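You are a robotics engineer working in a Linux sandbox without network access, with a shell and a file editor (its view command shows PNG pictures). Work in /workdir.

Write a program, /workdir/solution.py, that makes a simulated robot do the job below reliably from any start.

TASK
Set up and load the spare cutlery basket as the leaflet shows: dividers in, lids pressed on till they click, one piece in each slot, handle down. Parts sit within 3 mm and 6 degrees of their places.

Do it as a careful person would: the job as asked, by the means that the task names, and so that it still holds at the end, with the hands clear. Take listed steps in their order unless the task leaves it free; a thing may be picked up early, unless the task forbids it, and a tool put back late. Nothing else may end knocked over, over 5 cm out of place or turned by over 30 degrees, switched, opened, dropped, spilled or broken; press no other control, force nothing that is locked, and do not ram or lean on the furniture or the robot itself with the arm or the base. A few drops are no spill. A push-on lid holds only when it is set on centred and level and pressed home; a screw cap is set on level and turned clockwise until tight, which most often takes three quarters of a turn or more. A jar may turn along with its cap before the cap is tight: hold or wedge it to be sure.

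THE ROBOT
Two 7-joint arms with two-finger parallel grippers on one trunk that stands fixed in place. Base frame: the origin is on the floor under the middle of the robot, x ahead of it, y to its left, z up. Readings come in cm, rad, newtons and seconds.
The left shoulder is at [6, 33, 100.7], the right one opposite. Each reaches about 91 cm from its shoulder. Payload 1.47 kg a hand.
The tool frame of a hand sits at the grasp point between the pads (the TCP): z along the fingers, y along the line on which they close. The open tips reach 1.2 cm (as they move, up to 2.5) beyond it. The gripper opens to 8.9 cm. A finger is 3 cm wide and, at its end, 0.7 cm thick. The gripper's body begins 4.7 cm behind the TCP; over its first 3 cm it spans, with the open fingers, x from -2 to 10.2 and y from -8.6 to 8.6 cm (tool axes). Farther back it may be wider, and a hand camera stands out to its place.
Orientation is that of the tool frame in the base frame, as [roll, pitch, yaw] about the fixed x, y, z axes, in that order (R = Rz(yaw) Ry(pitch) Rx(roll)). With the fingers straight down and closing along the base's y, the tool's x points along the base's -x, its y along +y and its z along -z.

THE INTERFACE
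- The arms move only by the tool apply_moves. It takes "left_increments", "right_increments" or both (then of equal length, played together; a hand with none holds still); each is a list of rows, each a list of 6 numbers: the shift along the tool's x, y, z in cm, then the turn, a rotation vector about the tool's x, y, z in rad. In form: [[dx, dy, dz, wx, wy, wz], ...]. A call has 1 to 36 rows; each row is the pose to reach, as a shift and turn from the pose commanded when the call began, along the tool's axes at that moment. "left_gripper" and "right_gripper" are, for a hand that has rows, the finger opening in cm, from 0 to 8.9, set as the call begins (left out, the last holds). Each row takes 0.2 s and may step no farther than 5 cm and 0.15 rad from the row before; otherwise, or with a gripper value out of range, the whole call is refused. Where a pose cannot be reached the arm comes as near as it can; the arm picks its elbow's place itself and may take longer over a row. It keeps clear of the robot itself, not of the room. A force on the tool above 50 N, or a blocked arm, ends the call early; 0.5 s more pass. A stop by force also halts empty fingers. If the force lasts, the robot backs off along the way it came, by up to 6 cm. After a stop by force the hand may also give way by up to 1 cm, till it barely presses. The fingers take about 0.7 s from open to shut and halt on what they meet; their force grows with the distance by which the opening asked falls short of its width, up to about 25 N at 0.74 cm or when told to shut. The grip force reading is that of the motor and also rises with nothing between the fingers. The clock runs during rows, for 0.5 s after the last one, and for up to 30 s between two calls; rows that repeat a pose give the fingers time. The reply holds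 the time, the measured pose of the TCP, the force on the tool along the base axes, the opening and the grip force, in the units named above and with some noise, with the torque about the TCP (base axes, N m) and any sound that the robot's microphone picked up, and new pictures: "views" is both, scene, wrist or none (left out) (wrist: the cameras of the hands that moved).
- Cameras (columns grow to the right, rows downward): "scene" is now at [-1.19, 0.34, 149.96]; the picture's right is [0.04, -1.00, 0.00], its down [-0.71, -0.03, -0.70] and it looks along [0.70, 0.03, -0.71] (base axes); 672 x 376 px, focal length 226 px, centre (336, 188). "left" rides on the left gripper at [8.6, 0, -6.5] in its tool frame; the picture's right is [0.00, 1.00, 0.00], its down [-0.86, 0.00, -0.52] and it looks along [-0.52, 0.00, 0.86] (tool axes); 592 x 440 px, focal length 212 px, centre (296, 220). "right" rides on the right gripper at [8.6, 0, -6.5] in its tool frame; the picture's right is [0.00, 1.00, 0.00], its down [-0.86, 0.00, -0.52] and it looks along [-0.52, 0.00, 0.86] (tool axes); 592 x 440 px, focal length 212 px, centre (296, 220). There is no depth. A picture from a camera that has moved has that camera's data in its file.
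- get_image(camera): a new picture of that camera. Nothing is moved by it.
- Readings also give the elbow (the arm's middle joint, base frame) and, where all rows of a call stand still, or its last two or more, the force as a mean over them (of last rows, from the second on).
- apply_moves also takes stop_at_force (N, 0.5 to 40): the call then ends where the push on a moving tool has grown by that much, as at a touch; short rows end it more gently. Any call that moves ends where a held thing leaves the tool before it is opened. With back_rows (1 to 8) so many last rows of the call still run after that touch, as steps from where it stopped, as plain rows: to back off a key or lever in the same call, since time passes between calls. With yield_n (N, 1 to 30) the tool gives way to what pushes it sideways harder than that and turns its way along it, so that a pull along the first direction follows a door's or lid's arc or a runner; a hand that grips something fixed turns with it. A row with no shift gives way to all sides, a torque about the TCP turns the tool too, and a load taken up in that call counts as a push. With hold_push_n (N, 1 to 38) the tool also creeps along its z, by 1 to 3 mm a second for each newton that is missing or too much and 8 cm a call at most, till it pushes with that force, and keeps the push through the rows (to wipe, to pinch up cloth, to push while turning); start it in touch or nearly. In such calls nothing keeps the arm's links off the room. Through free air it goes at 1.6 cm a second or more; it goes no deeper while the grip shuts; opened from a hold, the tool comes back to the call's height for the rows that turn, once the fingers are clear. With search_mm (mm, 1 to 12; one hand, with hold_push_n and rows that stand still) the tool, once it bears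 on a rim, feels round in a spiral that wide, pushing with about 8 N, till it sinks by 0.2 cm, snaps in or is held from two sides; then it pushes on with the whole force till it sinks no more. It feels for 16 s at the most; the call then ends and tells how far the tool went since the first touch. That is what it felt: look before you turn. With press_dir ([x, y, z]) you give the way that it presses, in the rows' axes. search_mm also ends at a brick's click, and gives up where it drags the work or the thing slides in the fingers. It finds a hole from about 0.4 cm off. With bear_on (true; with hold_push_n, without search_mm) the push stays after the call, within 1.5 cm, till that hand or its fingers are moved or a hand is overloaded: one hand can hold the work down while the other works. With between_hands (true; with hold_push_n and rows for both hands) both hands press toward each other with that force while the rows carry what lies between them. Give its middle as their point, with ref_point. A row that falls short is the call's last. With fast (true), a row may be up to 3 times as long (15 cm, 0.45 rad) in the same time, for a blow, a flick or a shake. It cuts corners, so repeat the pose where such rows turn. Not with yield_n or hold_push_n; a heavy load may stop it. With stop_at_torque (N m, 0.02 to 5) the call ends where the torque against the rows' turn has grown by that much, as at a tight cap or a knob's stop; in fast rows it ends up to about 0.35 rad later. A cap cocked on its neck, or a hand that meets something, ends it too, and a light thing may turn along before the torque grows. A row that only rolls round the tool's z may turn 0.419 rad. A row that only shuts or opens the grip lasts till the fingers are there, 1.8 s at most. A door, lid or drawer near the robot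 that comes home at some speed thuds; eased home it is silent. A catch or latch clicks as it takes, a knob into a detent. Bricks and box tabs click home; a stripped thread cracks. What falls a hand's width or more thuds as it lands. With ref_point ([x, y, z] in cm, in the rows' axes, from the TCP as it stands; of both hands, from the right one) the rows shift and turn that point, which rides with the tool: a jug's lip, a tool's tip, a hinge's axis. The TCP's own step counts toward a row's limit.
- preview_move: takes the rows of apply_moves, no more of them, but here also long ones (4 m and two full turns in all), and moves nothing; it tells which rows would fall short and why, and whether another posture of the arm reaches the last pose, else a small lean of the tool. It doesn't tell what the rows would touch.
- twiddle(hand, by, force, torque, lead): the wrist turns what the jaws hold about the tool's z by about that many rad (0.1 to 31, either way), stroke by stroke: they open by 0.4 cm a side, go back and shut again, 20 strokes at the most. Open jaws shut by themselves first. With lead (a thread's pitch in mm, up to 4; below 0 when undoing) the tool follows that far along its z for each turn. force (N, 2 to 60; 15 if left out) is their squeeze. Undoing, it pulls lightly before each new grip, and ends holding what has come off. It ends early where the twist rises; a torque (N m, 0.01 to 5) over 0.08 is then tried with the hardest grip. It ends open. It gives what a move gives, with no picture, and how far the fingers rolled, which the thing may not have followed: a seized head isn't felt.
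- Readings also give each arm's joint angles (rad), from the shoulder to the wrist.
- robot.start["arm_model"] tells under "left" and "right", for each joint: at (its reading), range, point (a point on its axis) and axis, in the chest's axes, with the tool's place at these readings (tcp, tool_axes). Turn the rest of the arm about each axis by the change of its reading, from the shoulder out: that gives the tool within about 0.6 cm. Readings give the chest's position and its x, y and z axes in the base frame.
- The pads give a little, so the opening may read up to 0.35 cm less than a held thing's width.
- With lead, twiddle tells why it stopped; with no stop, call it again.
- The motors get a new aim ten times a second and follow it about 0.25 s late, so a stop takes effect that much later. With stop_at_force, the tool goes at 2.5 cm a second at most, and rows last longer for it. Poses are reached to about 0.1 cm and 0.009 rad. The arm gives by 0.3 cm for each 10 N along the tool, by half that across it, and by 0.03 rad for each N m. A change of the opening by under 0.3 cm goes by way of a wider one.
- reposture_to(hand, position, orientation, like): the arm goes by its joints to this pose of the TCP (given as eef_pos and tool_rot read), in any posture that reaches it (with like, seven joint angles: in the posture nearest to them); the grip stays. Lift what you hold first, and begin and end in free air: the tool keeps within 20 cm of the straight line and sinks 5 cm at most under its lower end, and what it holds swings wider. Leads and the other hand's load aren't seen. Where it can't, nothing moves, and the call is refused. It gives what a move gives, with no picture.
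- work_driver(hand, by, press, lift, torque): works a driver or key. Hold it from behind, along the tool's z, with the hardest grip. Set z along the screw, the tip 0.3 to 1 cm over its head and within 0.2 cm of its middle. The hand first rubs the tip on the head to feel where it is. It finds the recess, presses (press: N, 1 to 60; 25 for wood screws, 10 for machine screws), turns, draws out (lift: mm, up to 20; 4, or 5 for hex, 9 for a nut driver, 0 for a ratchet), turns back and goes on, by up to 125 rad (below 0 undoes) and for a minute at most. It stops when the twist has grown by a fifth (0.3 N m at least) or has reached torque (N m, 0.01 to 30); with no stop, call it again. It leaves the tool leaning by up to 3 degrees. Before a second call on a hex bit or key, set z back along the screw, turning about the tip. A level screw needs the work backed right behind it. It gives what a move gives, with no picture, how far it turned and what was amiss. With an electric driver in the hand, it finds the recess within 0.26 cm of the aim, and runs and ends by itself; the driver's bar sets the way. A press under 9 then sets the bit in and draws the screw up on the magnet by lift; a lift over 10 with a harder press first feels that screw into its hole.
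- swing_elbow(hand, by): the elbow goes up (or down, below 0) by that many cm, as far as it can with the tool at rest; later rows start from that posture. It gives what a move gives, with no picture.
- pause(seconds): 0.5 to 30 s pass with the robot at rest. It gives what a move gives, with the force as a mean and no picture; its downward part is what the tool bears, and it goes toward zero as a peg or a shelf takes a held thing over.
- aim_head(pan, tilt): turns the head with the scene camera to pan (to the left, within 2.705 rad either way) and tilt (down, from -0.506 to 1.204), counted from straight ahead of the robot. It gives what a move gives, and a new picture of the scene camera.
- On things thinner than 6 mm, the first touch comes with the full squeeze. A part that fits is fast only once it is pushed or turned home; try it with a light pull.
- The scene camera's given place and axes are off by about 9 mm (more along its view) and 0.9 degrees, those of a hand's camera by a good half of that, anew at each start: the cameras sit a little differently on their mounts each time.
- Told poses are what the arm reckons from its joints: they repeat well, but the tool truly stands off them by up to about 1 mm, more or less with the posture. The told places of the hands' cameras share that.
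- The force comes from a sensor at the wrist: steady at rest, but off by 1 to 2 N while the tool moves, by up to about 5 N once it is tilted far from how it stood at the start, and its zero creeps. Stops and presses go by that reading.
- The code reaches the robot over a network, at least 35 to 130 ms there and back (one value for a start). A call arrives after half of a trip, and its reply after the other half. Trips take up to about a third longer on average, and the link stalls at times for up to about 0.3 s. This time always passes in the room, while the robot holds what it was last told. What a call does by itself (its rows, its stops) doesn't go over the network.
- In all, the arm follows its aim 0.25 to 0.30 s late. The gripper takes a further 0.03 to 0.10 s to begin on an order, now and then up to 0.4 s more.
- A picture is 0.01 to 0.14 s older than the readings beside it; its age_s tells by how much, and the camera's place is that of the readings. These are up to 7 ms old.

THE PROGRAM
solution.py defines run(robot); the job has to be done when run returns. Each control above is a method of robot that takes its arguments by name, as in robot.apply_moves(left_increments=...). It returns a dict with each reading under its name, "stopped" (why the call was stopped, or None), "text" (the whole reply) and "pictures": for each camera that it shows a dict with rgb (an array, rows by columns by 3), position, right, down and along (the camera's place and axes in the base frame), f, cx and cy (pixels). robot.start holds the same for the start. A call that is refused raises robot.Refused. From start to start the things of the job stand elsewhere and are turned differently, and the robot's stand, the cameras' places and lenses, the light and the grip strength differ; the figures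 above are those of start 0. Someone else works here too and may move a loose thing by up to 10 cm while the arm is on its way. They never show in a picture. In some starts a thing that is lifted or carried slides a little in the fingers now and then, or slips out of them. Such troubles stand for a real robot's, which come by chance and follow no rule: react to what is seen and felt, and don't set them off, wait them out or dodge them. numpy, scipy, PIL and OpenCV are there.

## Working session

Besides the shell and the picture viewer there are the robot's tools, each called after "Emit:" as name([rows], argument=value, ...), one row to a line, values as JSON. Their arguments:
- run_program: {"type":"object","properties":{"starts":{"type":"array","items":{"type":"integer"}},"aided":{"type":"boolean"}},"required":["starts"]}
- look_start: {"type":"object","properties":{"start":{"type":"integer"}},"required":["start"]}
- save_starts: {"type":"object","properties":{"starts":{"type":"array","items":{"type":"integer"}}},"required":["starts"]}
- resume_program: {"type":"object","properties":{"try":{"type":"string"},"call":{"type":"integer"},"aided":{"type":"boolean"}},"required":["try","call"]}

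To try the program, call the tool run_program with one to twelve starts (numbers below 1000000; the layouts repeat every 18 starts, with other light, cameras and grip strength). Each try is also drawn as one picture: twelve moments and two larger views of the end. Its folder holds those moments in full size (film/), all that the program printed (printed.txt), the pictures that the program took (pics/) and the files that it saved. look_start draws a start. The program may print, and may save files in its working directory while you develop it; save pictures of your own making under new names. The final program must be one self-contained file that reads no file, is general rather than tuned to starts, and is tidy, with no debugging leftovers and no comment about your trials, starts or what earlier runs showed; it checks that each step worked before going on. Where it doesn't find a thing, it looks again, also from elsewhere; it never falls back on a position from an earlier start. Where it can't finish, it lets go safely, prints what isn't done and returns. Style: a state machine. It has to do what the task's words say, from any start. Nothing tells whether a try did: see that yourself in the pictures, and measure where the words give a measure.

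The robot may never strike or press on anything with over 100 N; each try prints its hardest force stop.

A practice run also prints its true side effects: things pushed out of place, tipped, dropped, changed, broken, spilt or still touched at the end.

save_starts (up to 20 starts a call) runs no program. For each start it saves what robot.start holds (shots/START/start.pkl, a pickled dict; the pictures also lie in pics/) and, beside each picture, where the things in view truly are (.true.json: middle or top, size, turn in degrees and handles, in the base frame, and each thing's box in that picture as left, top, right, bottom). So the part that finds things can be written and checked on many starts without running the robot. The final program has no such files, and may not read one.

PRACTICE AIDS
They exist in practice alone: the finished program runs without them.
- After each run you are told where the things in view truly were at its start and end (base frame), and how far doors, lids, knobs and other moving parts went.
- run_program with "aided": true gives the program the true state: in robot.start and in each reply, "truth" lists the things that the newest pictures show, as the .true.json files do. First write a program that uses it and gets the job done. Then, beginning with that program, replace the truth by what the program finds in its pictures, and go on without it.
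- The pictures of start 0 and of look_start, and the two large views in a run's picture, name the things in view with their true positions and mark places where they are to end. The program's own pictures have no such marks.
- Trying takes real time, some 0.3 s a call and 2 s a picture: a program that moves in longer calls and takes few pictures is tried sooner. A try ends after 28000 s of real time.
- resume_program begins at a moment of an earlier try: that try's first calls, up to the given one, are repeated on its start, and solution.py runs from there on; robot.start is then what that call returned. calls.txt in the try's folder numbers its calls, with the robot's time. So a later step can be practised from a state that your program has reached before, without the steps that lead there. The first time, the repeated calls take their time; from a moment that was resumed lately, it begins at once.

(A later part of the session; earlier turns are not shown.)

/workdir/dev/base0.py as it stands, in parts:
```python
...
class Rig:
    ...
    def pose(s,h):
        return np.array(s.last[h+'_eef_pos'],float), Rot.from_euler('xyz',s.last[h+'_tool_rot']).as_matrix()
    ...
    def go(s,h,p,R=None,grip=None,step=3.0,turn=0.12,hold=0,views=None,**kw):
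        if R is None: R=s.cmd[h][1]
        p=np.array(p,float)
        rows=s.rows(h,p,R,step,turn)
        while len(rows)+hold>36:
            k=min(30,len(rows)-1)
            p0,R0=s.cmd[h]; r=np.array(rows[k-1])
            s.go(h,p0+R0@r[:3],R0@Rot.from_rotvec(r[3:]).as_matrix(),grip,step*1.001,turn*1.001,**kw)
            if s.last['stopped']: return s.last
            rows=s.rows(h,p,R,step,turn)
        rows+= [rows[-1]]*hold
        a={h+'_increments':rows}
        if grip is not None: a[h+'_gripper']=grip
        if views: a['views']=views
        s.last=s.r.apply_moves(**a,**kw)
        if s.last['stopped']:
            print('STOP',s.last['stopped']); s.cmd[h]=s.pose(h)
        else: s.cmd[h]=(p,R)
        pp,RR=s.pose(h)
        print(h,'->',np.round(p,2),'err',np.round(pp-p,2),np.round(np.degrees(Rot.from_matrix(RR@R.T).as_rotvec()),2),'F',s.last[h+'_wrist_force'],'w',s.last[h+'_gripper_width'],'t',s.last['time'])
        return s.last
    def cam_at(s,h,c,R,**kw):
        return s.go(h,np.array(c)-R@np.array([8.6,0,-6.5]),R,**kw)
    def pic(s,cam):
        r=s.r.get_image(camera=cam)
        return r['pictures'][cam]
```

Emit:
run_program(starts=[2], aided=true)

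```text
start 2: the program ran to its end; ended at 32 s after 17 calls; force stops 0; side effects: none; picture: runs/003_start2/film.png
truly, at the start (base frame, cm): basket divider middle [48.0, 9.7, 78.4], turned -90.0 degrees; basket divider middle [48.0, 4.5, 78.4], turned -90.0 degrees; basket divider middle [48.0, -0.7, 78.4], turned -90.0 degrees; dinner fork middle [63.3, 46.0, 76.2], turned -90.0 degrees; dinner fork middle [63.3, 41.6, 76.2], turned -90.0 degrees; dinner fork middle [63.3, 37.2, 76.2], turned -90.0 degrees; soup spoon middle [63.0, 32.4, 76.1], turned -90.0 degrees; soup spoon middle [63.0, 27.3, 76.1], turned -90.0 degrees; soup spoon middle [63.0, 22.2, 76.1], turned -90.0 degrees; cake fork middle [61.1, -13.8, 76.2], turned -90.0 degrees; cake fork middle [61.1, -18.2, 76.2], turned -90.0 degrees; cake fork middle [61.1, -22.6, 76.2], turned -90.0 degrees; coffee spoon middle [60.9, -27.1, 76.2], turned -90.0 degrees; coffee spoon middle [60.9, -31.5, 76.2], turned -90.0 degrees; coffee spoon middle [60.9, -35.9, 76.2], turned -90.0 degrees; slotted lid middle [45.1, 49.3, 75.9], turned 159.0 degrees
truly, at the end (base frame, cm): basket divider middle [48.0, 9.7, 78.4], turned -90.0 degrees; basket divider middle [48.0, 4.5, 78.4], turned -90.0 degrees; basket divider middle [48.0, -0.7, 78.4], turned -90.0 degrees; dinner fork middle [63.3, 46.0, 76.2], turned -90.0 degrees; dinner fork middle [63.3, 41.6, 76.2], turned -90.0 degrees; dinner fork middle [63.3, 37.2, 76.2], turned -90.0 degrees; soup spoon middle [63.0, 32.4, 76.1], turned -90.0 degrees; soup spoon middle [63.0, 27.3, 76.1], turned -90.0 degrees; soup spoon middle [63.0, 22.2, 76.1], turned -90.0 degrees; cake fork middle [61.1, -13.8, 76.2], turned -90.0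 degrees; cake fork middle [61.1, -18.2, 76.2], turned -90.0 degrees; cake fork middle [61.1, -22.6, 76.2], turned -90.0 degrees; coffee spoon middle [60.9, -27.1, 76.2], turned -90.0 degrees; coffee spoon middle [60.9, -31.5, 76.2], turned -90.0 degrees; coffee spoon middle [60.9, -35.9, 76.2], turned -90.0 degrees; slotted lid middle [45.1, 49.3, 75.9], turned 159.0 degrees
, 100.7]
chest axes: [[1.0, 0.0, 0.0], [0.0, 1.0, 0.0], [0.0, 0.0, 1.0]]
head pan, tilt: [0.051, 0.752]
right -> [ 50.    4.5 112. ] err [-0.01  0.    0.01] [ 0.06  0.27 -0.14] F [-2.6, 1.2, 0.7] w 8.88 t 5.5
time: 5.5
left_eef_pos: [35.01, 50.0, 109.97]
left_tool_rot: [3.142, 0.0, -3.141]
left_wrist_force: [0.5, -0.4, 0.0]
left_torque: [0.07, 0.08, 0.0]
left_gripper_width: 8.88
left_gripper_force: 0.1
left_joint angles: [-1.127, -0.538, 0.431, 2.103, 0.215, 1.534, 2.384]
left_elbow: [3.3, 22.19, 128.3]
right_eef_pos: [49.99, 4.5, 112.01]
right_tool_rot: [3.14, 0.868, 3.138]
right_wrist_force: [-2.6, 1.2, 0.7]
right_torque: [-0.11, -0.16, -0.11]
right_gripper_width: 8.88
right_gripper_force: 0.1
right_joint angles: [0.628, -0.056, 0.257, 1.946, -0.892, 0.843, -1.772]
right_elbow: [8.0, -29.89, 130.21]
right joints allow a turn about the tool's z of: [4.712, -1.222]
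chest position: [-0.01, 0.0, 100.7]
chest axes: [[1.0, 0.0, 0.0], [0.0, 1.0, 0.0], [0.0, 0.0, 1.0]]
head pan, tilt: [0.051, 0.752]
right -> [ 66.    4.5 112. ] err [ 0.01 -0.08 -0.01] [ 0.02  0.27 -0.19] F [-2.5, 1.1, 0.4] w 8.88 t 7.5
right -> [ 70.   12.5 112. ] err [ 0.   -0.08  0.14] [-0.01  0.1  -0.11] F [-2.7, 1.1, 0.8] w 8.88 t 9.5
right -> [ 70.   -3.5 112. ] err [-0.04 -0.02 -0.02] [ 0.06  0.1  -0.02] F [-2.7, 1.0, 0.5] w 8.88 t 12.2
right -> [ 70.   -3.5 102. ] err [-0.04 -0.06  0.13] [ 0.06 -0.02 -0.02] F [-2.6, 0.7, 0.5] w 8.88 t 14.4
right -> [ 70.   12.5 102. ] err [0.   0.03 0.04] [-0.01  0.1  -0.11] F [-2.4, 1.0, 0.7] w 8.88 t 16.4
right -> [ 60.    4.5 105. ] err [-0.06 -0.04  0.1 ] [ 0.03 -0.23 -0.09] F [-0.1, 0.1, 0.1] w 8.88 t 18.8
right -> [66.   4.5 98. ] err [-6.09 -0.04  7.06] [ -0.11 -20.23  -0.07] F [0.1, 0.4, -0.1] w 8.88 t 19.6
right -> [66.   4.5 92. ] err [-4.07 -0.11  7.43] [ -0.11 -20.11  -0.07] F [0.0, 0.4, 0.2] w 8.88 t 20.8
right -> [58.   4.5 92. ] err [-3.56 -0.06  4.59] [  0.05 -20.    -0.19] F [-0.9, 0.3, 0.4] w 8.88 t 22.3
right -> [46.   4.5 88. ] err [-1.43 -0.06  0.74] [  0.05 -20.    -0.19] F [-0.9, -0.1, 0.1] w 8.88 t 24.0
right -> [ 46.  -17.5  90. ] err [-2.17 -0.13  0.62] [  0.19 -20.    -0.05] F [-1.1, 0.0, 0.4] w 8.88 t 26.2
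right -> [ 46.  -17.5  82. ] err [ 0.59 -0.03  1.16] [  0.03 -20.     0.04] F [-1.0, 0.2, 0.5] w 8.88 t 27.5
right -> [ 58.  -22.5  84. ] err [-0.81 -0.08  5.1 ] [  0.07 -19.94  -0.07] F [-1.2, 0.6, 0.4] w 8.88 t 29.3
right -> [ 40.  -22.5 104. ] err [-6.59 -0.06 -2.32] [  0.19 -20.11  -0.05] F [-0.9, 0.1, 0.3] w 8.88 t 31.7
```

```bash
cd /workdir; ls runs/003_start2 runs/003_start2/pics; cat runs/003_start2/calls.txt | cut -c1-400; head -c 1500 runs/003_start2/printed.txt
```

```text
runs/003_start2:
calls.txt
film
film.png
pics
printed.txt
solution.py

runs/003_start2/pics:
000_left.json
000_left.png
000_right.json
000_right.png
000_scene.json
000_scene.png
002_scene.json
002_scene.png
003_right.json
003_right.png
003_scene.json
003_scene.png
004_right.json
004_right.png
005_right.json
005_right.png
006_right.json
006_right.png
008_right.json
008_right.png
009_right.json
009_right.png
010_right.json
010_right.png
012_right.json
012_right.png
013_right.json
013_right.png
014_right.json
014_right.png
015_right.json
015_right.png
017_right.json
017_right.png
018_right.json
018_right.png
019_right.json
019_right.png
021_right.json
021_right.png
021_scene.json
021_scene.png
1 2.0 s apply_moves
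2 3.2 s aim_head
3 5.5 s apply_moves
4 7.5 s apply_moves
5 9.5 s apply_moves
6 12.2 s apply_moves
7 14.4 s apply_moves
8 16.4 s apply_moves
9 18.8 s apply_moves
10 19.6 s apply_moves
11 20.8 s apply_moves
12 22.3 s apply_moves
13 24.0 s apply_moves
14 26.2 s apply_moves
15 27.5 s apply_moves
16 29.3 s apply_moves
17 31.7 s apply_moves
[{'name': 'basket divider', 'centre': [48.0, 9.7, 78.4], 'size': [0.4, 10.2, 7.3], 'yaw': -90.0, 'tilt': 0, 'foot_top_z': [74.8, 82.1]}, {'name': 'basket divider', 'centre': [48.0, 4.5, 78.4], 'size': [0.4, 10.2, 7.3], 'yaw': -90.0, 'tilt': 0, 'foot_top_z': [74.8, 82.1]}, {'name': 'basket divider', 'centre': [48.0, -0.7, 78.4], 'size': [0.4, 10.2, 7.3], 'yaw': -90.0, 'tilt': 0, 'foot_top_z': [74.8, 82.1]}, {'name': 'dinner fork', 'centre': [63.3, 46.0, 76.2], 'size': [2.5, 0.9, 19.6], 'yaw': -90
left -> [ 35.  50. 110.] err [-0.02  0.04 -0.02] [-0.09 -0.11  0.03] F [0.2, -0.2, -0.1] w 8.88 t 2.0
time: 3.2
left_eef_pos: [35.01, 49.99, 109.98]
left_tool_rot: [3.142, 0.0, -3.141]
left_wrist_force: [0.4, -0.5, -0.3]
left_torque: [0.07, 0.06, 0.0]
left_gripper_width: 8.88
left_gripper_force: 0.0
left_joint angles: [-1.127, -0.538, 0.431, 2.103, 0.215, 1.534, 2.384]
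left_elbow: [3.3, 22.19, 128.3]
right_eef_pos: [38.92, -4.4, 108.28]
right_tool_rot: [3.142, -0.002, -3.142]
right_wrist_force: [0.1, -0.2, -0.2]
right_torque: [0.03, 0.02, 0.0]
right_gripper_width: 8.88
right_gripper_force: 0.1
right_joint angles: [0.648, -0.143, 0.063, 1.864, 0.009, 1.422, -2.435]
right_elbow: [6.6, -32.11, 130.39]
chest position: [-0.01, 0.0, 100.7]
chest axes: [[1.0, 0.0, 0.0], [0.0, 1.0, 0.0], [0.0, 0.0, 1.0]]
head pan, tilt: [0.051, 0.752]
right -> [ 50.    4.5 112. ] err [-0.01  0.    0.01] [ 0.06  0.27 -0.14] F [-2.6, 1.2, 0.7] w 8.88 t 5.5
time: 5.5
left_eef_pos: [35.01, 50.0, 109.97]
left_tool
```

View /workdir/runs/003_start2/film.png

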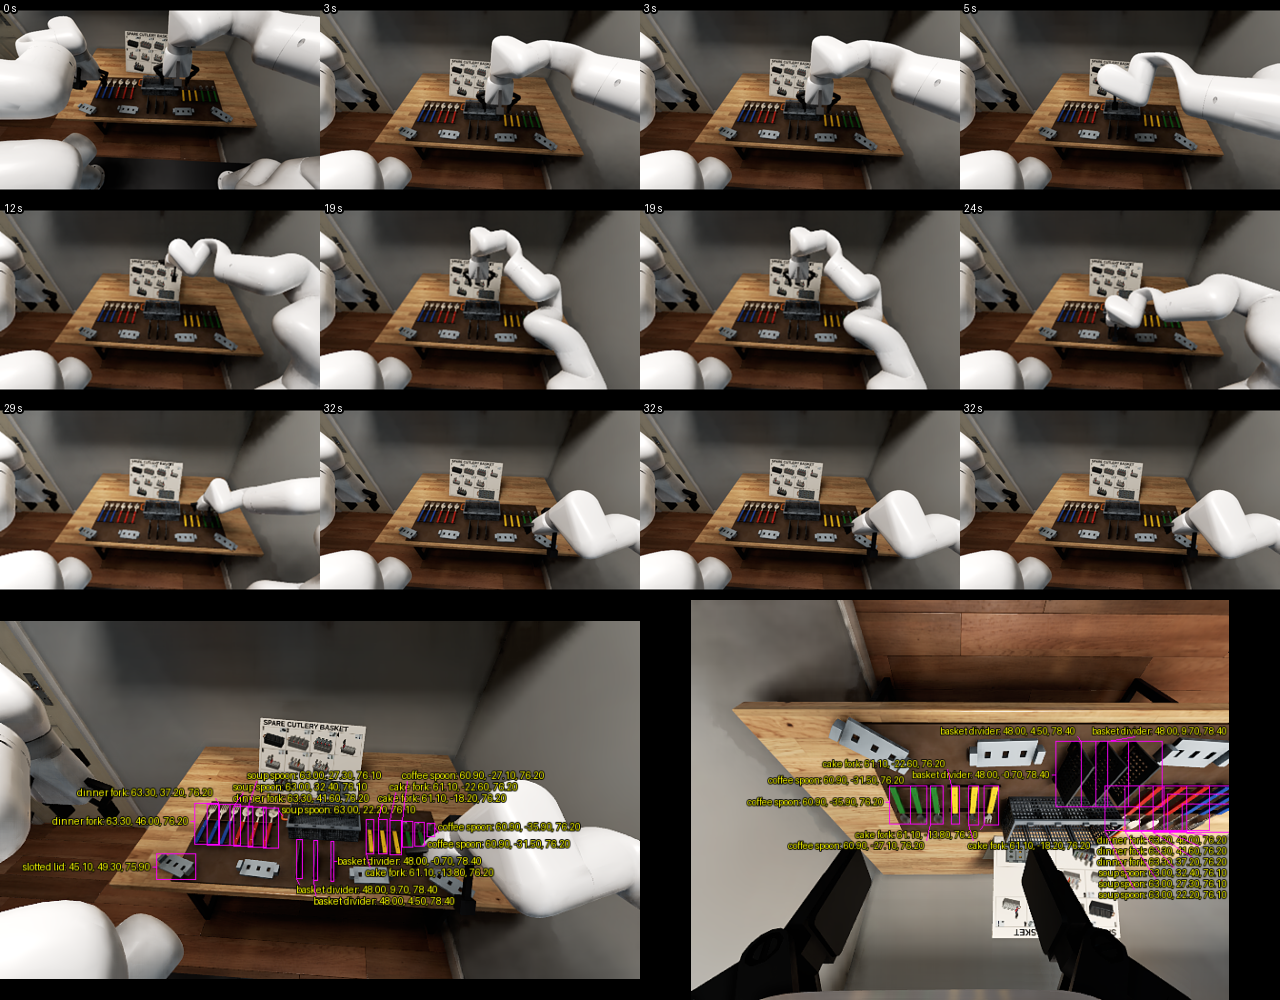

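```bash
cd /workdir; cat > dev/mont.py <<'EOF'
import sys
from PIL import Image, ImageDraw
def mont(files,out,cols=2,scale=1.0,rot=False,crop=None):
    ims=[]
    for f in files:
        im=Image.open(f).convert('RGB')
        if crop: im=im.crop(crop)
        if rot: im=im.rotate(180)
        im=im.resize((int(im.width*scale),int(im.height*scale)),Image.LANCZOS)
        ImageDraw.Draw(im).text((3,3),f.split('/')[-1],fill=(255,255,0))
        ims.append(im)
    w=max(i.width for i in ims);h=max(i.height for i in ims)
    cols=min(cols,len(ims))
    W=Image.new('RGB',(w*cols,h*((len(ims)+cols-1)//cols)))
    for k,i in enumerate(ims): W.paste(i,((k%cols)*w,(k//cols)*h))
    W.save(out)
if __name__=='__main__':
    import argparse
    ap=argparse.ArgumentParser(); ap.add_argument('files',nargs='+'); ap.add_argument('-o',default='/workdir/tmp/a.png'); ap.add_argument('-c',type=int,default=2); ap.add_argument('-s',type=float,default=1); ap.add_argument('-r',action='store_true'); ap.add_argument('--crop')
    a=ap.parse_args(); mont(a.files,a.o,a.c,a.s,a.r,tuple(map(int,a.crop.split(','))) if a.crop else None)
EOF
cd runs/003_start2/pics; python3 ../../../dev/mont.py 004_right.png 005_right.png 006_right.png 008_right.png 009_right.png 010_right.png -r -c 3 -s 1.1
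```

```text
(no output)
```

View /workdir/tmp/a.png

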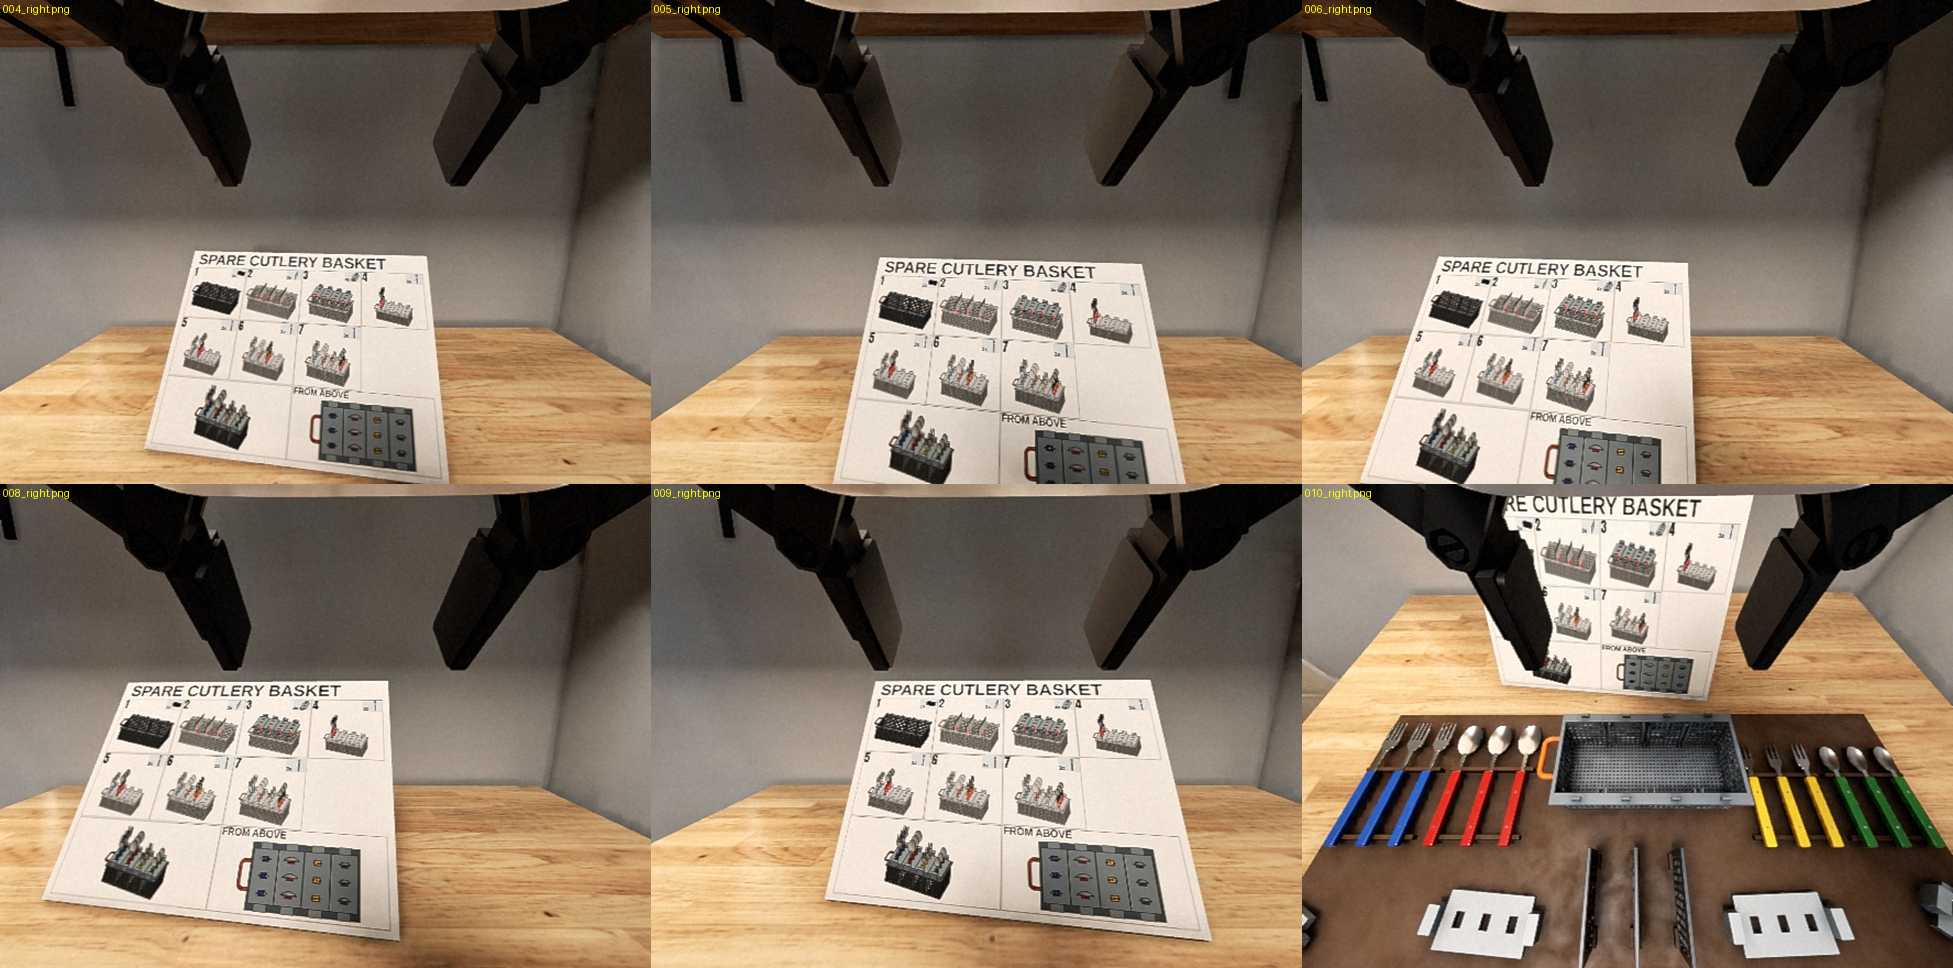

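```bash
cd /workdir/runs/003_start2/pics; python3 ../../../dev/mont.py 009_right.png -r -s 4.2 --crop 70,10,440,270; python3 ../../../dev/mont.py 013_right.png 014_right.png 015_right.png 017_right.png 018_right.png 019_right.png -r -c 3 -s 1.1 -o /workdir/tmp/b.png
```

```text
(no output)
```

View /workdir/tmp/a.png

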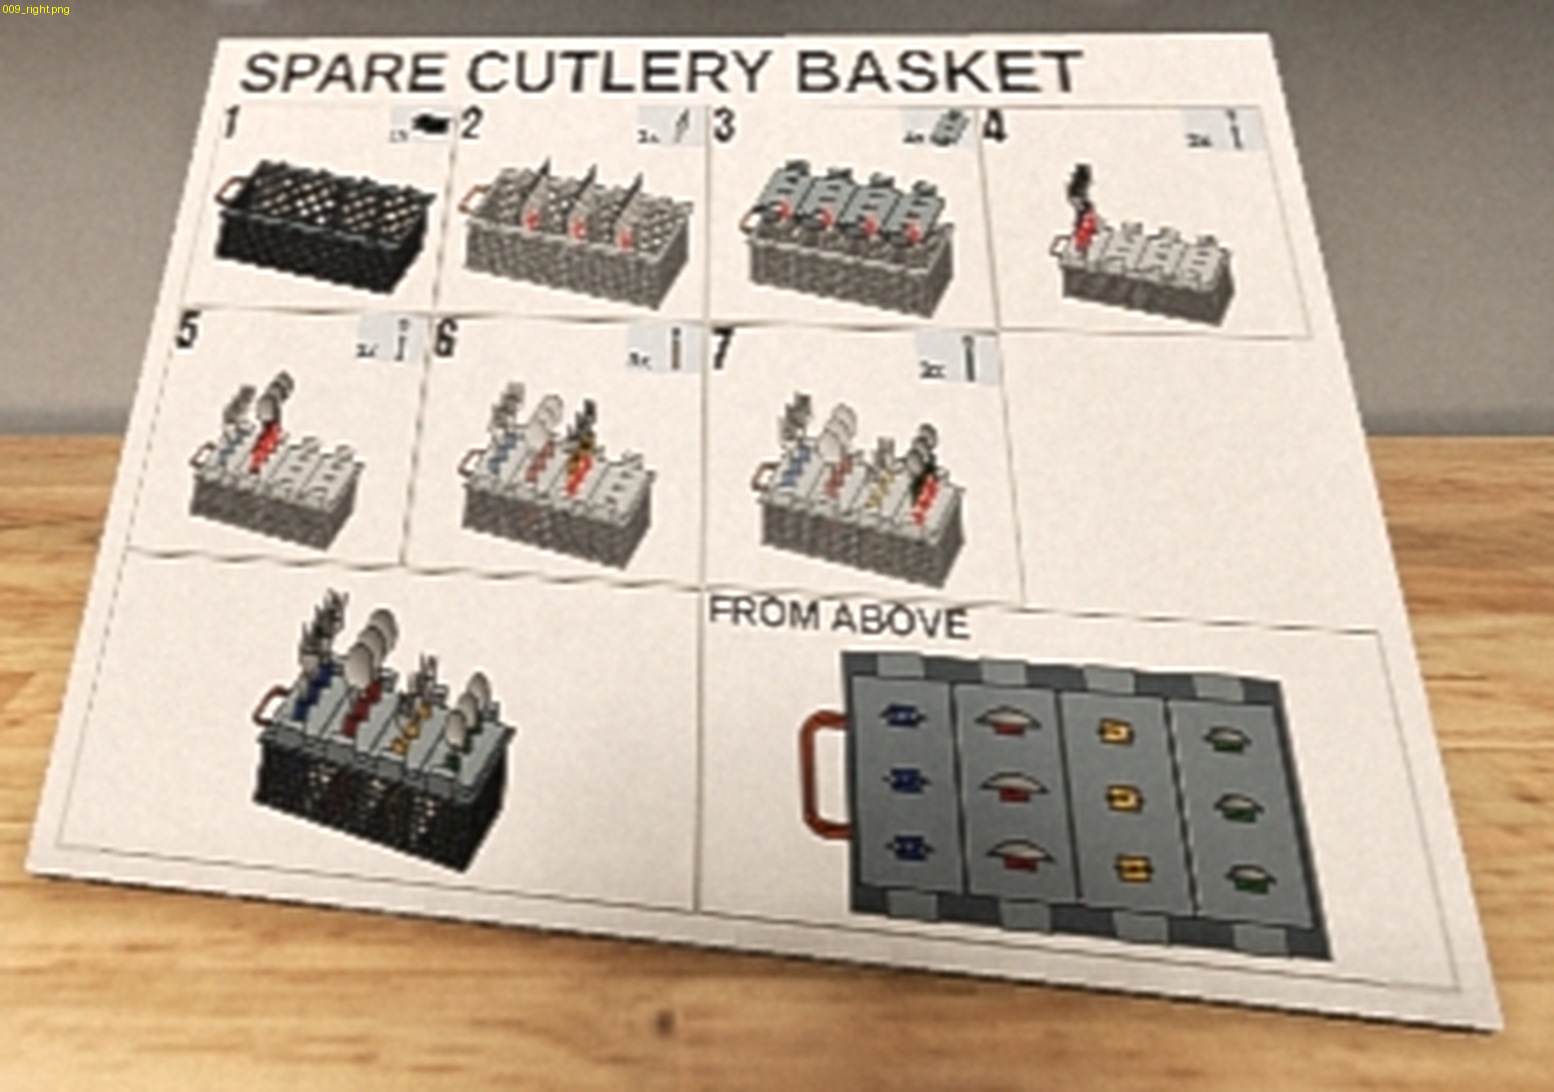

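View /workdir/tmp/b.png

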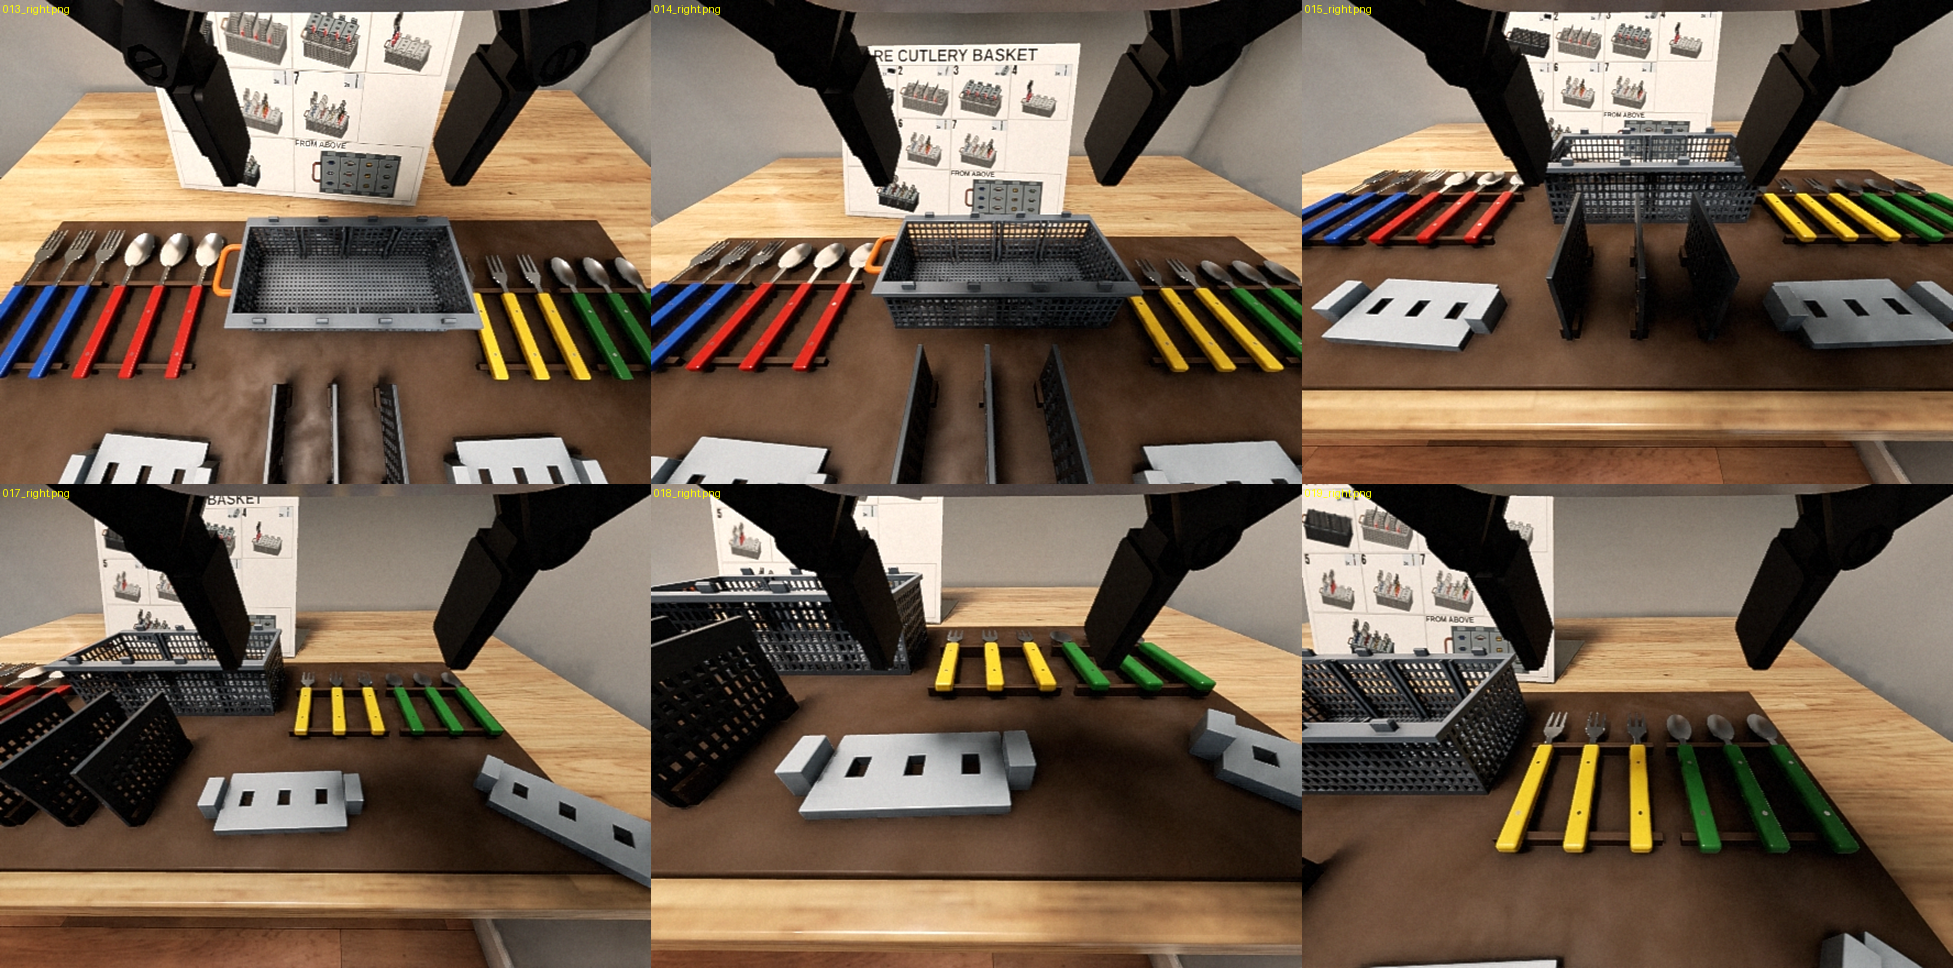

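```bash
cd /workdir; cat > dev/kin.py <<'EOF'
import numpy as np, pickle
from scipy.spatial.transform import Rotation as Rot
from scipy.optimize import least_squares
DOWN = np.array([[-1.,0,0],[0,1,0],[0,0,-1]])
def rx(a): return Rot.from_euler('x',a,degrees=True).as_matrix()
def ry(a): return Rot.from_euler('y',a,degrees=True).as_matrix()
def rz(a): return Rot.from_euler('z',a,degrees=True).as_matrix()
def rod(a,t):
    K=np.array([[0,-a[2],a[1]],[a[2],0,-a[0]],[-a[1],a[0],0]])
    return np.eye(3)+np.sin(t)*K+(1-np.cos(t))*K@K
class Kin:
    def __init__(s,start,h):
        m=start['arm_model'][h]; o=np.array(start['chest position'])
        s.q0=np.array(m['at']); s.P=np.array(m['point'])+o; s.A=np.array(m['axis']); s.A/=np.linalg.norm(s.A,axis=1)[:,None]
        s.tcp=np.array(m['tcp'])+o; s.R0=np.array(m['tool_axes']).T; s.rng=np.array(m['range'])
    def fk(s,q):
        R=np.eye(3); t=np.zeros(3); P=[];A=[]
        for i in range(7):
            P.append(R@s.P[i]+t); A.append(R@s.A[i])
            r=rod(s.A[i],q[i]-s.q0[i]); t=t+R@(s.P[i]-r@s.P[i]); R=R@r
        return R@s.tcp+t,R@s.R0,np.array(P),np.array(A)
    def ik(s,p,R,q,it=100):
        q=np.array(q,float)
        for k in range(it):
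            pp,RR,P,A=s.fk(q)
            e=np.r_[p-pp,20*Rot.from_matrix(R@RR.T).as_rotvec()]
            if np.linalg.norm(e)<0.02: break
            J=np.r_[np.cross(A,pp-P).T,20*A.T]
            dq=J.T@np.linalg.solve(J@J.T+1.0*np.eye(6),e)
            q=np.clip(q+dq*min(1,0.3/np.abs(dq).max()),s.rng[:,0]+.02,s.rng[:,1]-.02)
        return q,np.linalg.norm(e)
    def best(s,p,R,n=12,seed=0):
        rg=np.random.default_rng(seed); b=(None,1e9)
        for k in range(n):
            q0=np.array([rg.uniform(-1,1),.5,rg.uniform(-1,1),1.3,rg.uniform(-1,1),rg.uniform(0,2),rg.uniform(-2.5,2.5)])
            q,e=s.ik(np.array(p,float),R,q0)
            if e<b[1]: b=(q,e)
            if e<0.02: break
        return b
if __name__=='__main__':
    st=pickle.load(open('/workdir/shots/0/start.pkl','rb'))
    for h in ('left','right'):
        K=Kin(st,h); print(h,np.round(K.fk(np.zeros(7))[2],2).tolist(),np.round(K.fk(np.zeros(7))[3],2).tolist(),K.fk(np.zeros(7))[:2])
    K=Kin(st,'right')
    for dy in (0,20,35,46):
        for z in (78,88,96):
            out=[]
            for tilt in (-45,-30,-15,0,15,30,45,60,75,90):
                R=ry(-tilt)@DOWN
                lo,hi=30,100
                for _ in range(7):
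                    m=(lo+hi)/2
                    if K.best([m,-33+dy,z],R,n=4)[1]<0.05: lo=m
                    else: hi=m
                out.append(round(lo))
            print(dy,z,out)
EOF
python3 dev/kin.py
```

```text
left [[6.01, 33.01, 100.68], [6.01, 33.01, 100.68], [6.01, 33.01, 129.98], [11.26, 33.01, 129.98], [3.51, 33.01, 164.23], [3.51, 33.01, 164.23], [-4.09, 33.01, 173.93]] [[0.0, 0.0, -1.0], [-0.0, 1.0, 0.0], [0.0, -0.0, -1.0], [0.0, 1.0, 0.0], [0.0, 0.0, -1.0], [-0.0, 1.0, 0.0], [-0.0, 0.0, -1.0]] (array([ -4.08852301,  33.0156509 , 188.90550298]), array([[-1.00000571e+00,  1.46244471e-04,  4.50871705e-05],
       [-1.45916034e-04, -1.00000515e+00, -3.00210209e-05],
       [ 4.41230189e-05, -3.35477476e-05,  1.00000065e+00]]))
right [[6.01, -32.99, 100.68], [6.01, -32.99, 100.68], [6.01, -32.99, 129.97], [11.25, -32.99, 129.98], [3.5, -32.99, 164.23], [3.5, -32.99, 164.23], [-4.1, -32.99, 173.93]] [[0.0, 0.0, 1.0], [-0.0, 1.0, 0.0], [-0.0, 0.0, 1.0], [-0.0, 1.0, -0.0], [0.0, -0.0, 1.0], [-0.0, 1.0, 0.0], [0.0, -0.0, 1.0]] (array([ -4.09530043, -32.99779819, 188.91459028]), array([[-1.00000174e+00,  6.97855479e-05,  3.55081992e-05],
       [-7.01481739e-05, -1.00000014e+00, -7.19157911e-05],
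       [ 3.54031584e-05, -7.10181629e-05,  1.00000164e+00]]))
0 78 [58, 65, 72, 78, 84, 90, 92, 93, 92, 93]
0 88 [58, 64, 70, 77, 84, 90, 93, 96, 95, 95]
0 96 [56, 62, 68, 75, 82, 89, 93, 96, 96, 95]
20 78 [56, 62, 69, 75, 81, 87, 90, 91, 91, 91]
20 88 [55, 61, 67, 74, 81, 87, 91, 93, 93, 93]
20 96 [54, 59, 65, 72, 79, 85, 90, 93, 94, 90]
35 78 [50, 56, 63, 69, 75, 80, 84, 86, 86, 73]
35 88 [49, 55, 61, 68, 75, 80, 85, 87, 88, 78]
35 96 [48, 52, 59, 66, 73, 79, 84, 87, 89, 80]
46 78 [43, 49, 55, 62, 68, 73, 77, 79, 79, 58]
46 88 [42, 48, 54, 61, 67, 73, 78, 80, 81, 65]
46 96 [40, 45, 51, 58, 65, 72, 77, 80, 82, 67]
```

```bash
cd /workdir; python3 - <<'EOF'
s=open('dev/base0.py').read()
s=s.replace("""        pp,RR=s.pose(h)
        print""","""        pp,RR=s.pose(h)
        if np.linalg.norm(pp-p)>0.5 and not s.last['stopped']:
            print('SHORT',[l for l in s.last['text'].split('\\n') if not l.startswith(('left_','right_','chest','head'))], {k:v for k,v in s.last.items() if not k.startswith(('left_','right_','chest','head','text','pictures','truth'))}); s.cmd[h]=s.pose(h)
        print""")
s+='''    def shot(s,cam,tag):
        p=s.pic(cam); s.n=getattr(s,'n',0)+1
        d=dict(p); d['tag']=tag; d['cam']=cam
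        for h in ('left','right'): d[h]=s.pose(h); d[h+'_w']=s.last[h+'_gripper_width']
        pickle.dump(d,open(f's{s.n:03d}_{tag}.pkl','wb'))
        return p
'''
open('dev/base0.py','w').write(s)
EOF
cat dev/base0.py > solution.py; cat >> solution.py <<'EOF'
def run(robot):
    g=Rig(robot)
    X,Y=43.0,-5.5
    g.go('left',[35,45,110],DOWN)
    h='right'
    g.go(h,[45,-15,102],DOWN)
    BX=X+17
    g.go(h,[BX,Y,98],DOWN); g.shot(h,'b')
    g.go(h,[BX+2,Y,89],DOWN); g.shot(h,'b')
    g.go(h,[BX,Y-6,92],rz(40)@DOWN); g.shot(h,'b')
    g.go(h,[BX,Y-2,90],rz(90)@DOWN); g.shot(h,'b')
    g.go(h,[BX,Y,96],rz(135)@DOWN); g.shot(h,'b')
    F=rz(180)@DOWN
    g.go(h,[BX,Y,96],rz(179)@DOWN); g.shot(h,'b')
    print(g.last['text'])
    g.go(h,[BX,Y,89],F); g.shot(h,'b')
    T=ry(-31)@F
    g.cam_at(h,[BX,Y,108],T); g.shot(h,'top')
    g.cam_at(h,[BX,Y,97],T); g.shot(h,'top')
    g.cam_at(h,[BX,Y+6,97],T); g.shot(h,'top')
    g.cam_at(h,[BX-5,Y-6,97],T); g.shot(h,'top')
    g.cam_at(h,[BX+5,Y-6,97],T); g.shot(h,'top')
    g.cam_at(h,[X,Y,97],T); g.shot(h,'div')
    g.cam_at(h,[X,Y-20,97],T); g.shot(h,'lid')
    g.cam_at(h,[X-1,Y-20,91],T); g.shot(h,'lid')
    g.cam_at(h,[X+13,Y-24,97],T); g.shot(h,'cut')
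    g.cam_at(h,[X+13,Y-30,91],T); g.shot(h,'cut')
    g.cam_at(h,[X+13,Y-30,104],T)
    g.cam_at(h,[X+15,Y+27,104],T); g.shot(h,'cut')
    g.cam_at(h,[X+15,Y+27,92],T); g.shot(h,'cut')
    g.cam_at(h,[X+15,Y+27,104],T)
    g.cam_at(h,[X,Y-20,104],T)
    print(robot.preview_move(right_increments=[[0,0,0,0,0,0],[-50,0,0,0,0,0],[50,0,0,0,0,0]]))
    g.go(h,[X,Y-20,95],rz(90)@DOWN)
    g.go(h,[X,Y-12,86],rz(90)@DOWN); g.shot(h,'divside')
    g.go(h,[X,Y-12,86],rz(90)@ry(-40)@DOWN); g.shot(h,'divside')
    g.go(h,[X,Y-12,100],DOWN)
    g.go(h,[X-2,Y-20,82],ry(-40)@DOWN); g.shot(h,'lidside')
    g.go(h,[X-2,Y-20,100],DOWN)
    g.go(h,[45,-2,110],ry(-90)@DOWN,grip=1.6)
    g.go('left',[45,25,112],rz(-90)@ry(-55)@DOWN); g.shot('left','grip')
    g.go('left',[38,8,120],rz(-90)@ry(-0)@DOWN); g.shot('left','grip')
    g.shot('scene','grip');g.shot('right','grip')
EOF
```

```text
(no output)
```

Emit:
run_program(starts=[6], aided=true)

```text
start 6: the program ran to its end; ended at 45 s after 60 calls; force stops 0; side effects: none; picture: runs/004_start6/film.png
truly, at the start (base frame, cm): basket divider middle [43.0, -0.3, 78.4], turned -90.0 degrees; basket divider middle [43.0, -5.5, 78.4], turned -90.0 degrees; basket divider middle [43.0, -10.7, 78.4], turned -90.0 degrees; dinner fork middle [58.3, 36.0, 76.2], turned -90.0 degrees; dinner fork middle [58.3, 31.6, 76.2], turned -90.0 degrees; dinner fork middle [58.3, 27.2, 76.2], turned -90.0 degrees; soup spoon middle [58.0, 22.4, 76.1], turned -90.0 degrees; soup spoon middle [58.0, 17.3, 76.1], turned -90.0 degrees; soup spoon middle [58.0, 12.2, 76.1], turned -90.0 degrees; cake fork middle [56.1, -23.8, 76.2], turned -90.0 degrees; cake fork middle [56.1, -28.2, 76.2], turned -90.0 degrees; cake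 fork middle [56.1, -32.6, 76.2], turned -90.0 degrees; coffee spoon middle [55.9, -37.1, 76.2], turned -90.0 degrees; coffee spoon middle [55.9, -41.5, 76.2], turned -90.0 degrees; coffee spoon middle [55.9, -45.9, 76.2], turned -90.0 degrees; slotted lid middle [42.8, 36.3, 75.9], turned 12.0 degrees
truly, at the end (base frame, cm): basket divider middle [43.0, -0.3, 78.4], turned -90.0 degrees; basket divider middle [43.0, -5.5, 78.4], turned -90.0 degrees; basket divider middle [43.0, -10.7, 78.4], turned -90.0 degrees; dinner fork middle [58.3, 36.0, 76.2], turned -90.0 degrees; dinner fork middle [58.3, 31.6, 76.2], turned -90.0 degrees; dinner fork middle [58.3, 27.2, 76.2], turned -90.0 degrees; soup spoon middle [58.0, 22.4, 76.1], turned -90.0 degrees; soup spoon middle [58.0, 17.3, 76.1], turned -90.0 degrees; soup spoon middle [58.0, 12.2, 76.1], turned -90.0 degrees; cake fork middle [56.1, -23.8, 76.2], turned -90.0 degrees; cake fork middle [56.1, -28.2, 76.2], turned -90.0 degrees; slotted lid middle [42.8, 36.3, 75.9], turned 12.0 degrees; slotted lid middle [40.5, 12.5, 75.9], turned -4.0 degrees; slotted lid middle [39.7, -20.4, 75.9], turned -133.0 degrees; slotted lid middle [53.3, -57.8, 75.1], turned -67.0 degrees; spare cutlery basket middle [59.2, -6.1, 79.1], turned -90.0 degrees
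 1.8 cm and 0.052 rad)', "right joints allow a turn about the tool's z of": [6.109, 0.0]}
right -> [ 43.  -25.5  95. ] err [16.02 14.47 -3.61] [ -0.1   -0.37 -31.7 ] F [0.1, -0.6, 0.2] w 8.88 t 26.9
SHORT ['time: 27.7', 'right hand out of reach, approached as far as the arm can: row 1 (row 1: joint 7 at its end (1 is at the shoulder); short by 2.1 cm and 0.07 rad)', "right joints allow a turn about the tool's z of: [6.109, 0.0]"] {'stopped': None, 'time': 27.7, 'right hand out of reach, approached as far as the arm can': 'row 1 (row 1: joint 7 at its end (1 is at the shoulder); short by 2.1 cm and 0.07 rad)', "right joints allow a turn about the tool's z of": [6.109, 0.0]}
right -> [ 43.  -17.5  86. ] err [15.57  6.25  5.25] [ -0.1   -0.37 -31.18] F [-0.3, -0.2, 0.3] w 8.88 t 27.7
SHORT ['time: 28.5', 'right hand out of reach, approached as far as the arm can: row 1 (row 1: joint 7 at its end (1 is at the shoulder); short by 1.7 cm and 0.087 rad)', "right joints allow a turn about the tool's z of: [6.109, 0.0]"] {'stopped': None, 'time': 28.5, 'right hand out of reach, approached as far as the arm can': 'row 1 (row 1: joint 7 at its end (1 is at the shoulder); short by 1.7 cm and 0.087 rad)', "right joints allow a turn about the tool's z of": [6.109, 0.0]}
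right -> [ 43.  -17.5  86. ] err [15.21  5.93  5.01] [-38.07  10.73 -29.97] F [0.2, -0.2, 0.1] w 8.88 t 28.5
right -> [ 43.  -17.5 100. ] err [ 0.03 -0.07  0.03] [-0.21 -0.    0.09] F [0.2, -0.5, 0.5] w 8.88 t 30.9
right -> [ 41.  -25.5  82. ] err [ 0.1  -0.05  0.07] [0.02 0.12 0.11] F [0.6, 0.2, 0.6] w 8.88 t 33.8
right -> [ 41.  -25.5 100. ] err [0.09 0.02 0.04] [ 0.21 -0.4   0.38] F [-0.2, -0.1, 0.0] w 8.88 t 35.6
right -> [ 45.  -2. 110.] err [ 0.03 -0.01  0.08] [ 0.21 -0.05  0.06] F [1.3, 0.5, 1.2] w 1.55 t 39.0
SHORT ['time: 41.9', 'left hand out of reach, approached as far as the arm can: row 12 (row 12: joint 2, 7 at its end (1 is at the shoulder); short by 1.4 cm and 0.122 rad)', "left joints allow a turn about the tool's z of: [0.0, -6.283]"] {'stopped': None, 'time': 41.9, 'left hand out of reach, approached as far as the arm can': 'row 12 (row 12: joint 2, 7 at its end (1 is at the shoulder); short by 1.4 cm and 0.122 rad)', "left joints allow a turn about the tool's z of": [0.0, -6.283]}
left -> [ 45.  25. 112.] err [-2.66  5.21 -0.38] [11.46 11.79 22.25] F [-1.4, -1.3, -0.8] w 8.88 t 41.9
left -> [ 38.   8. 120.] err [-0.19  0.04 -0.08] [ 0.11 -0.03 -0.22] F [-0.3, 0.3, -0.1] w 8.88 t 44.4
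```

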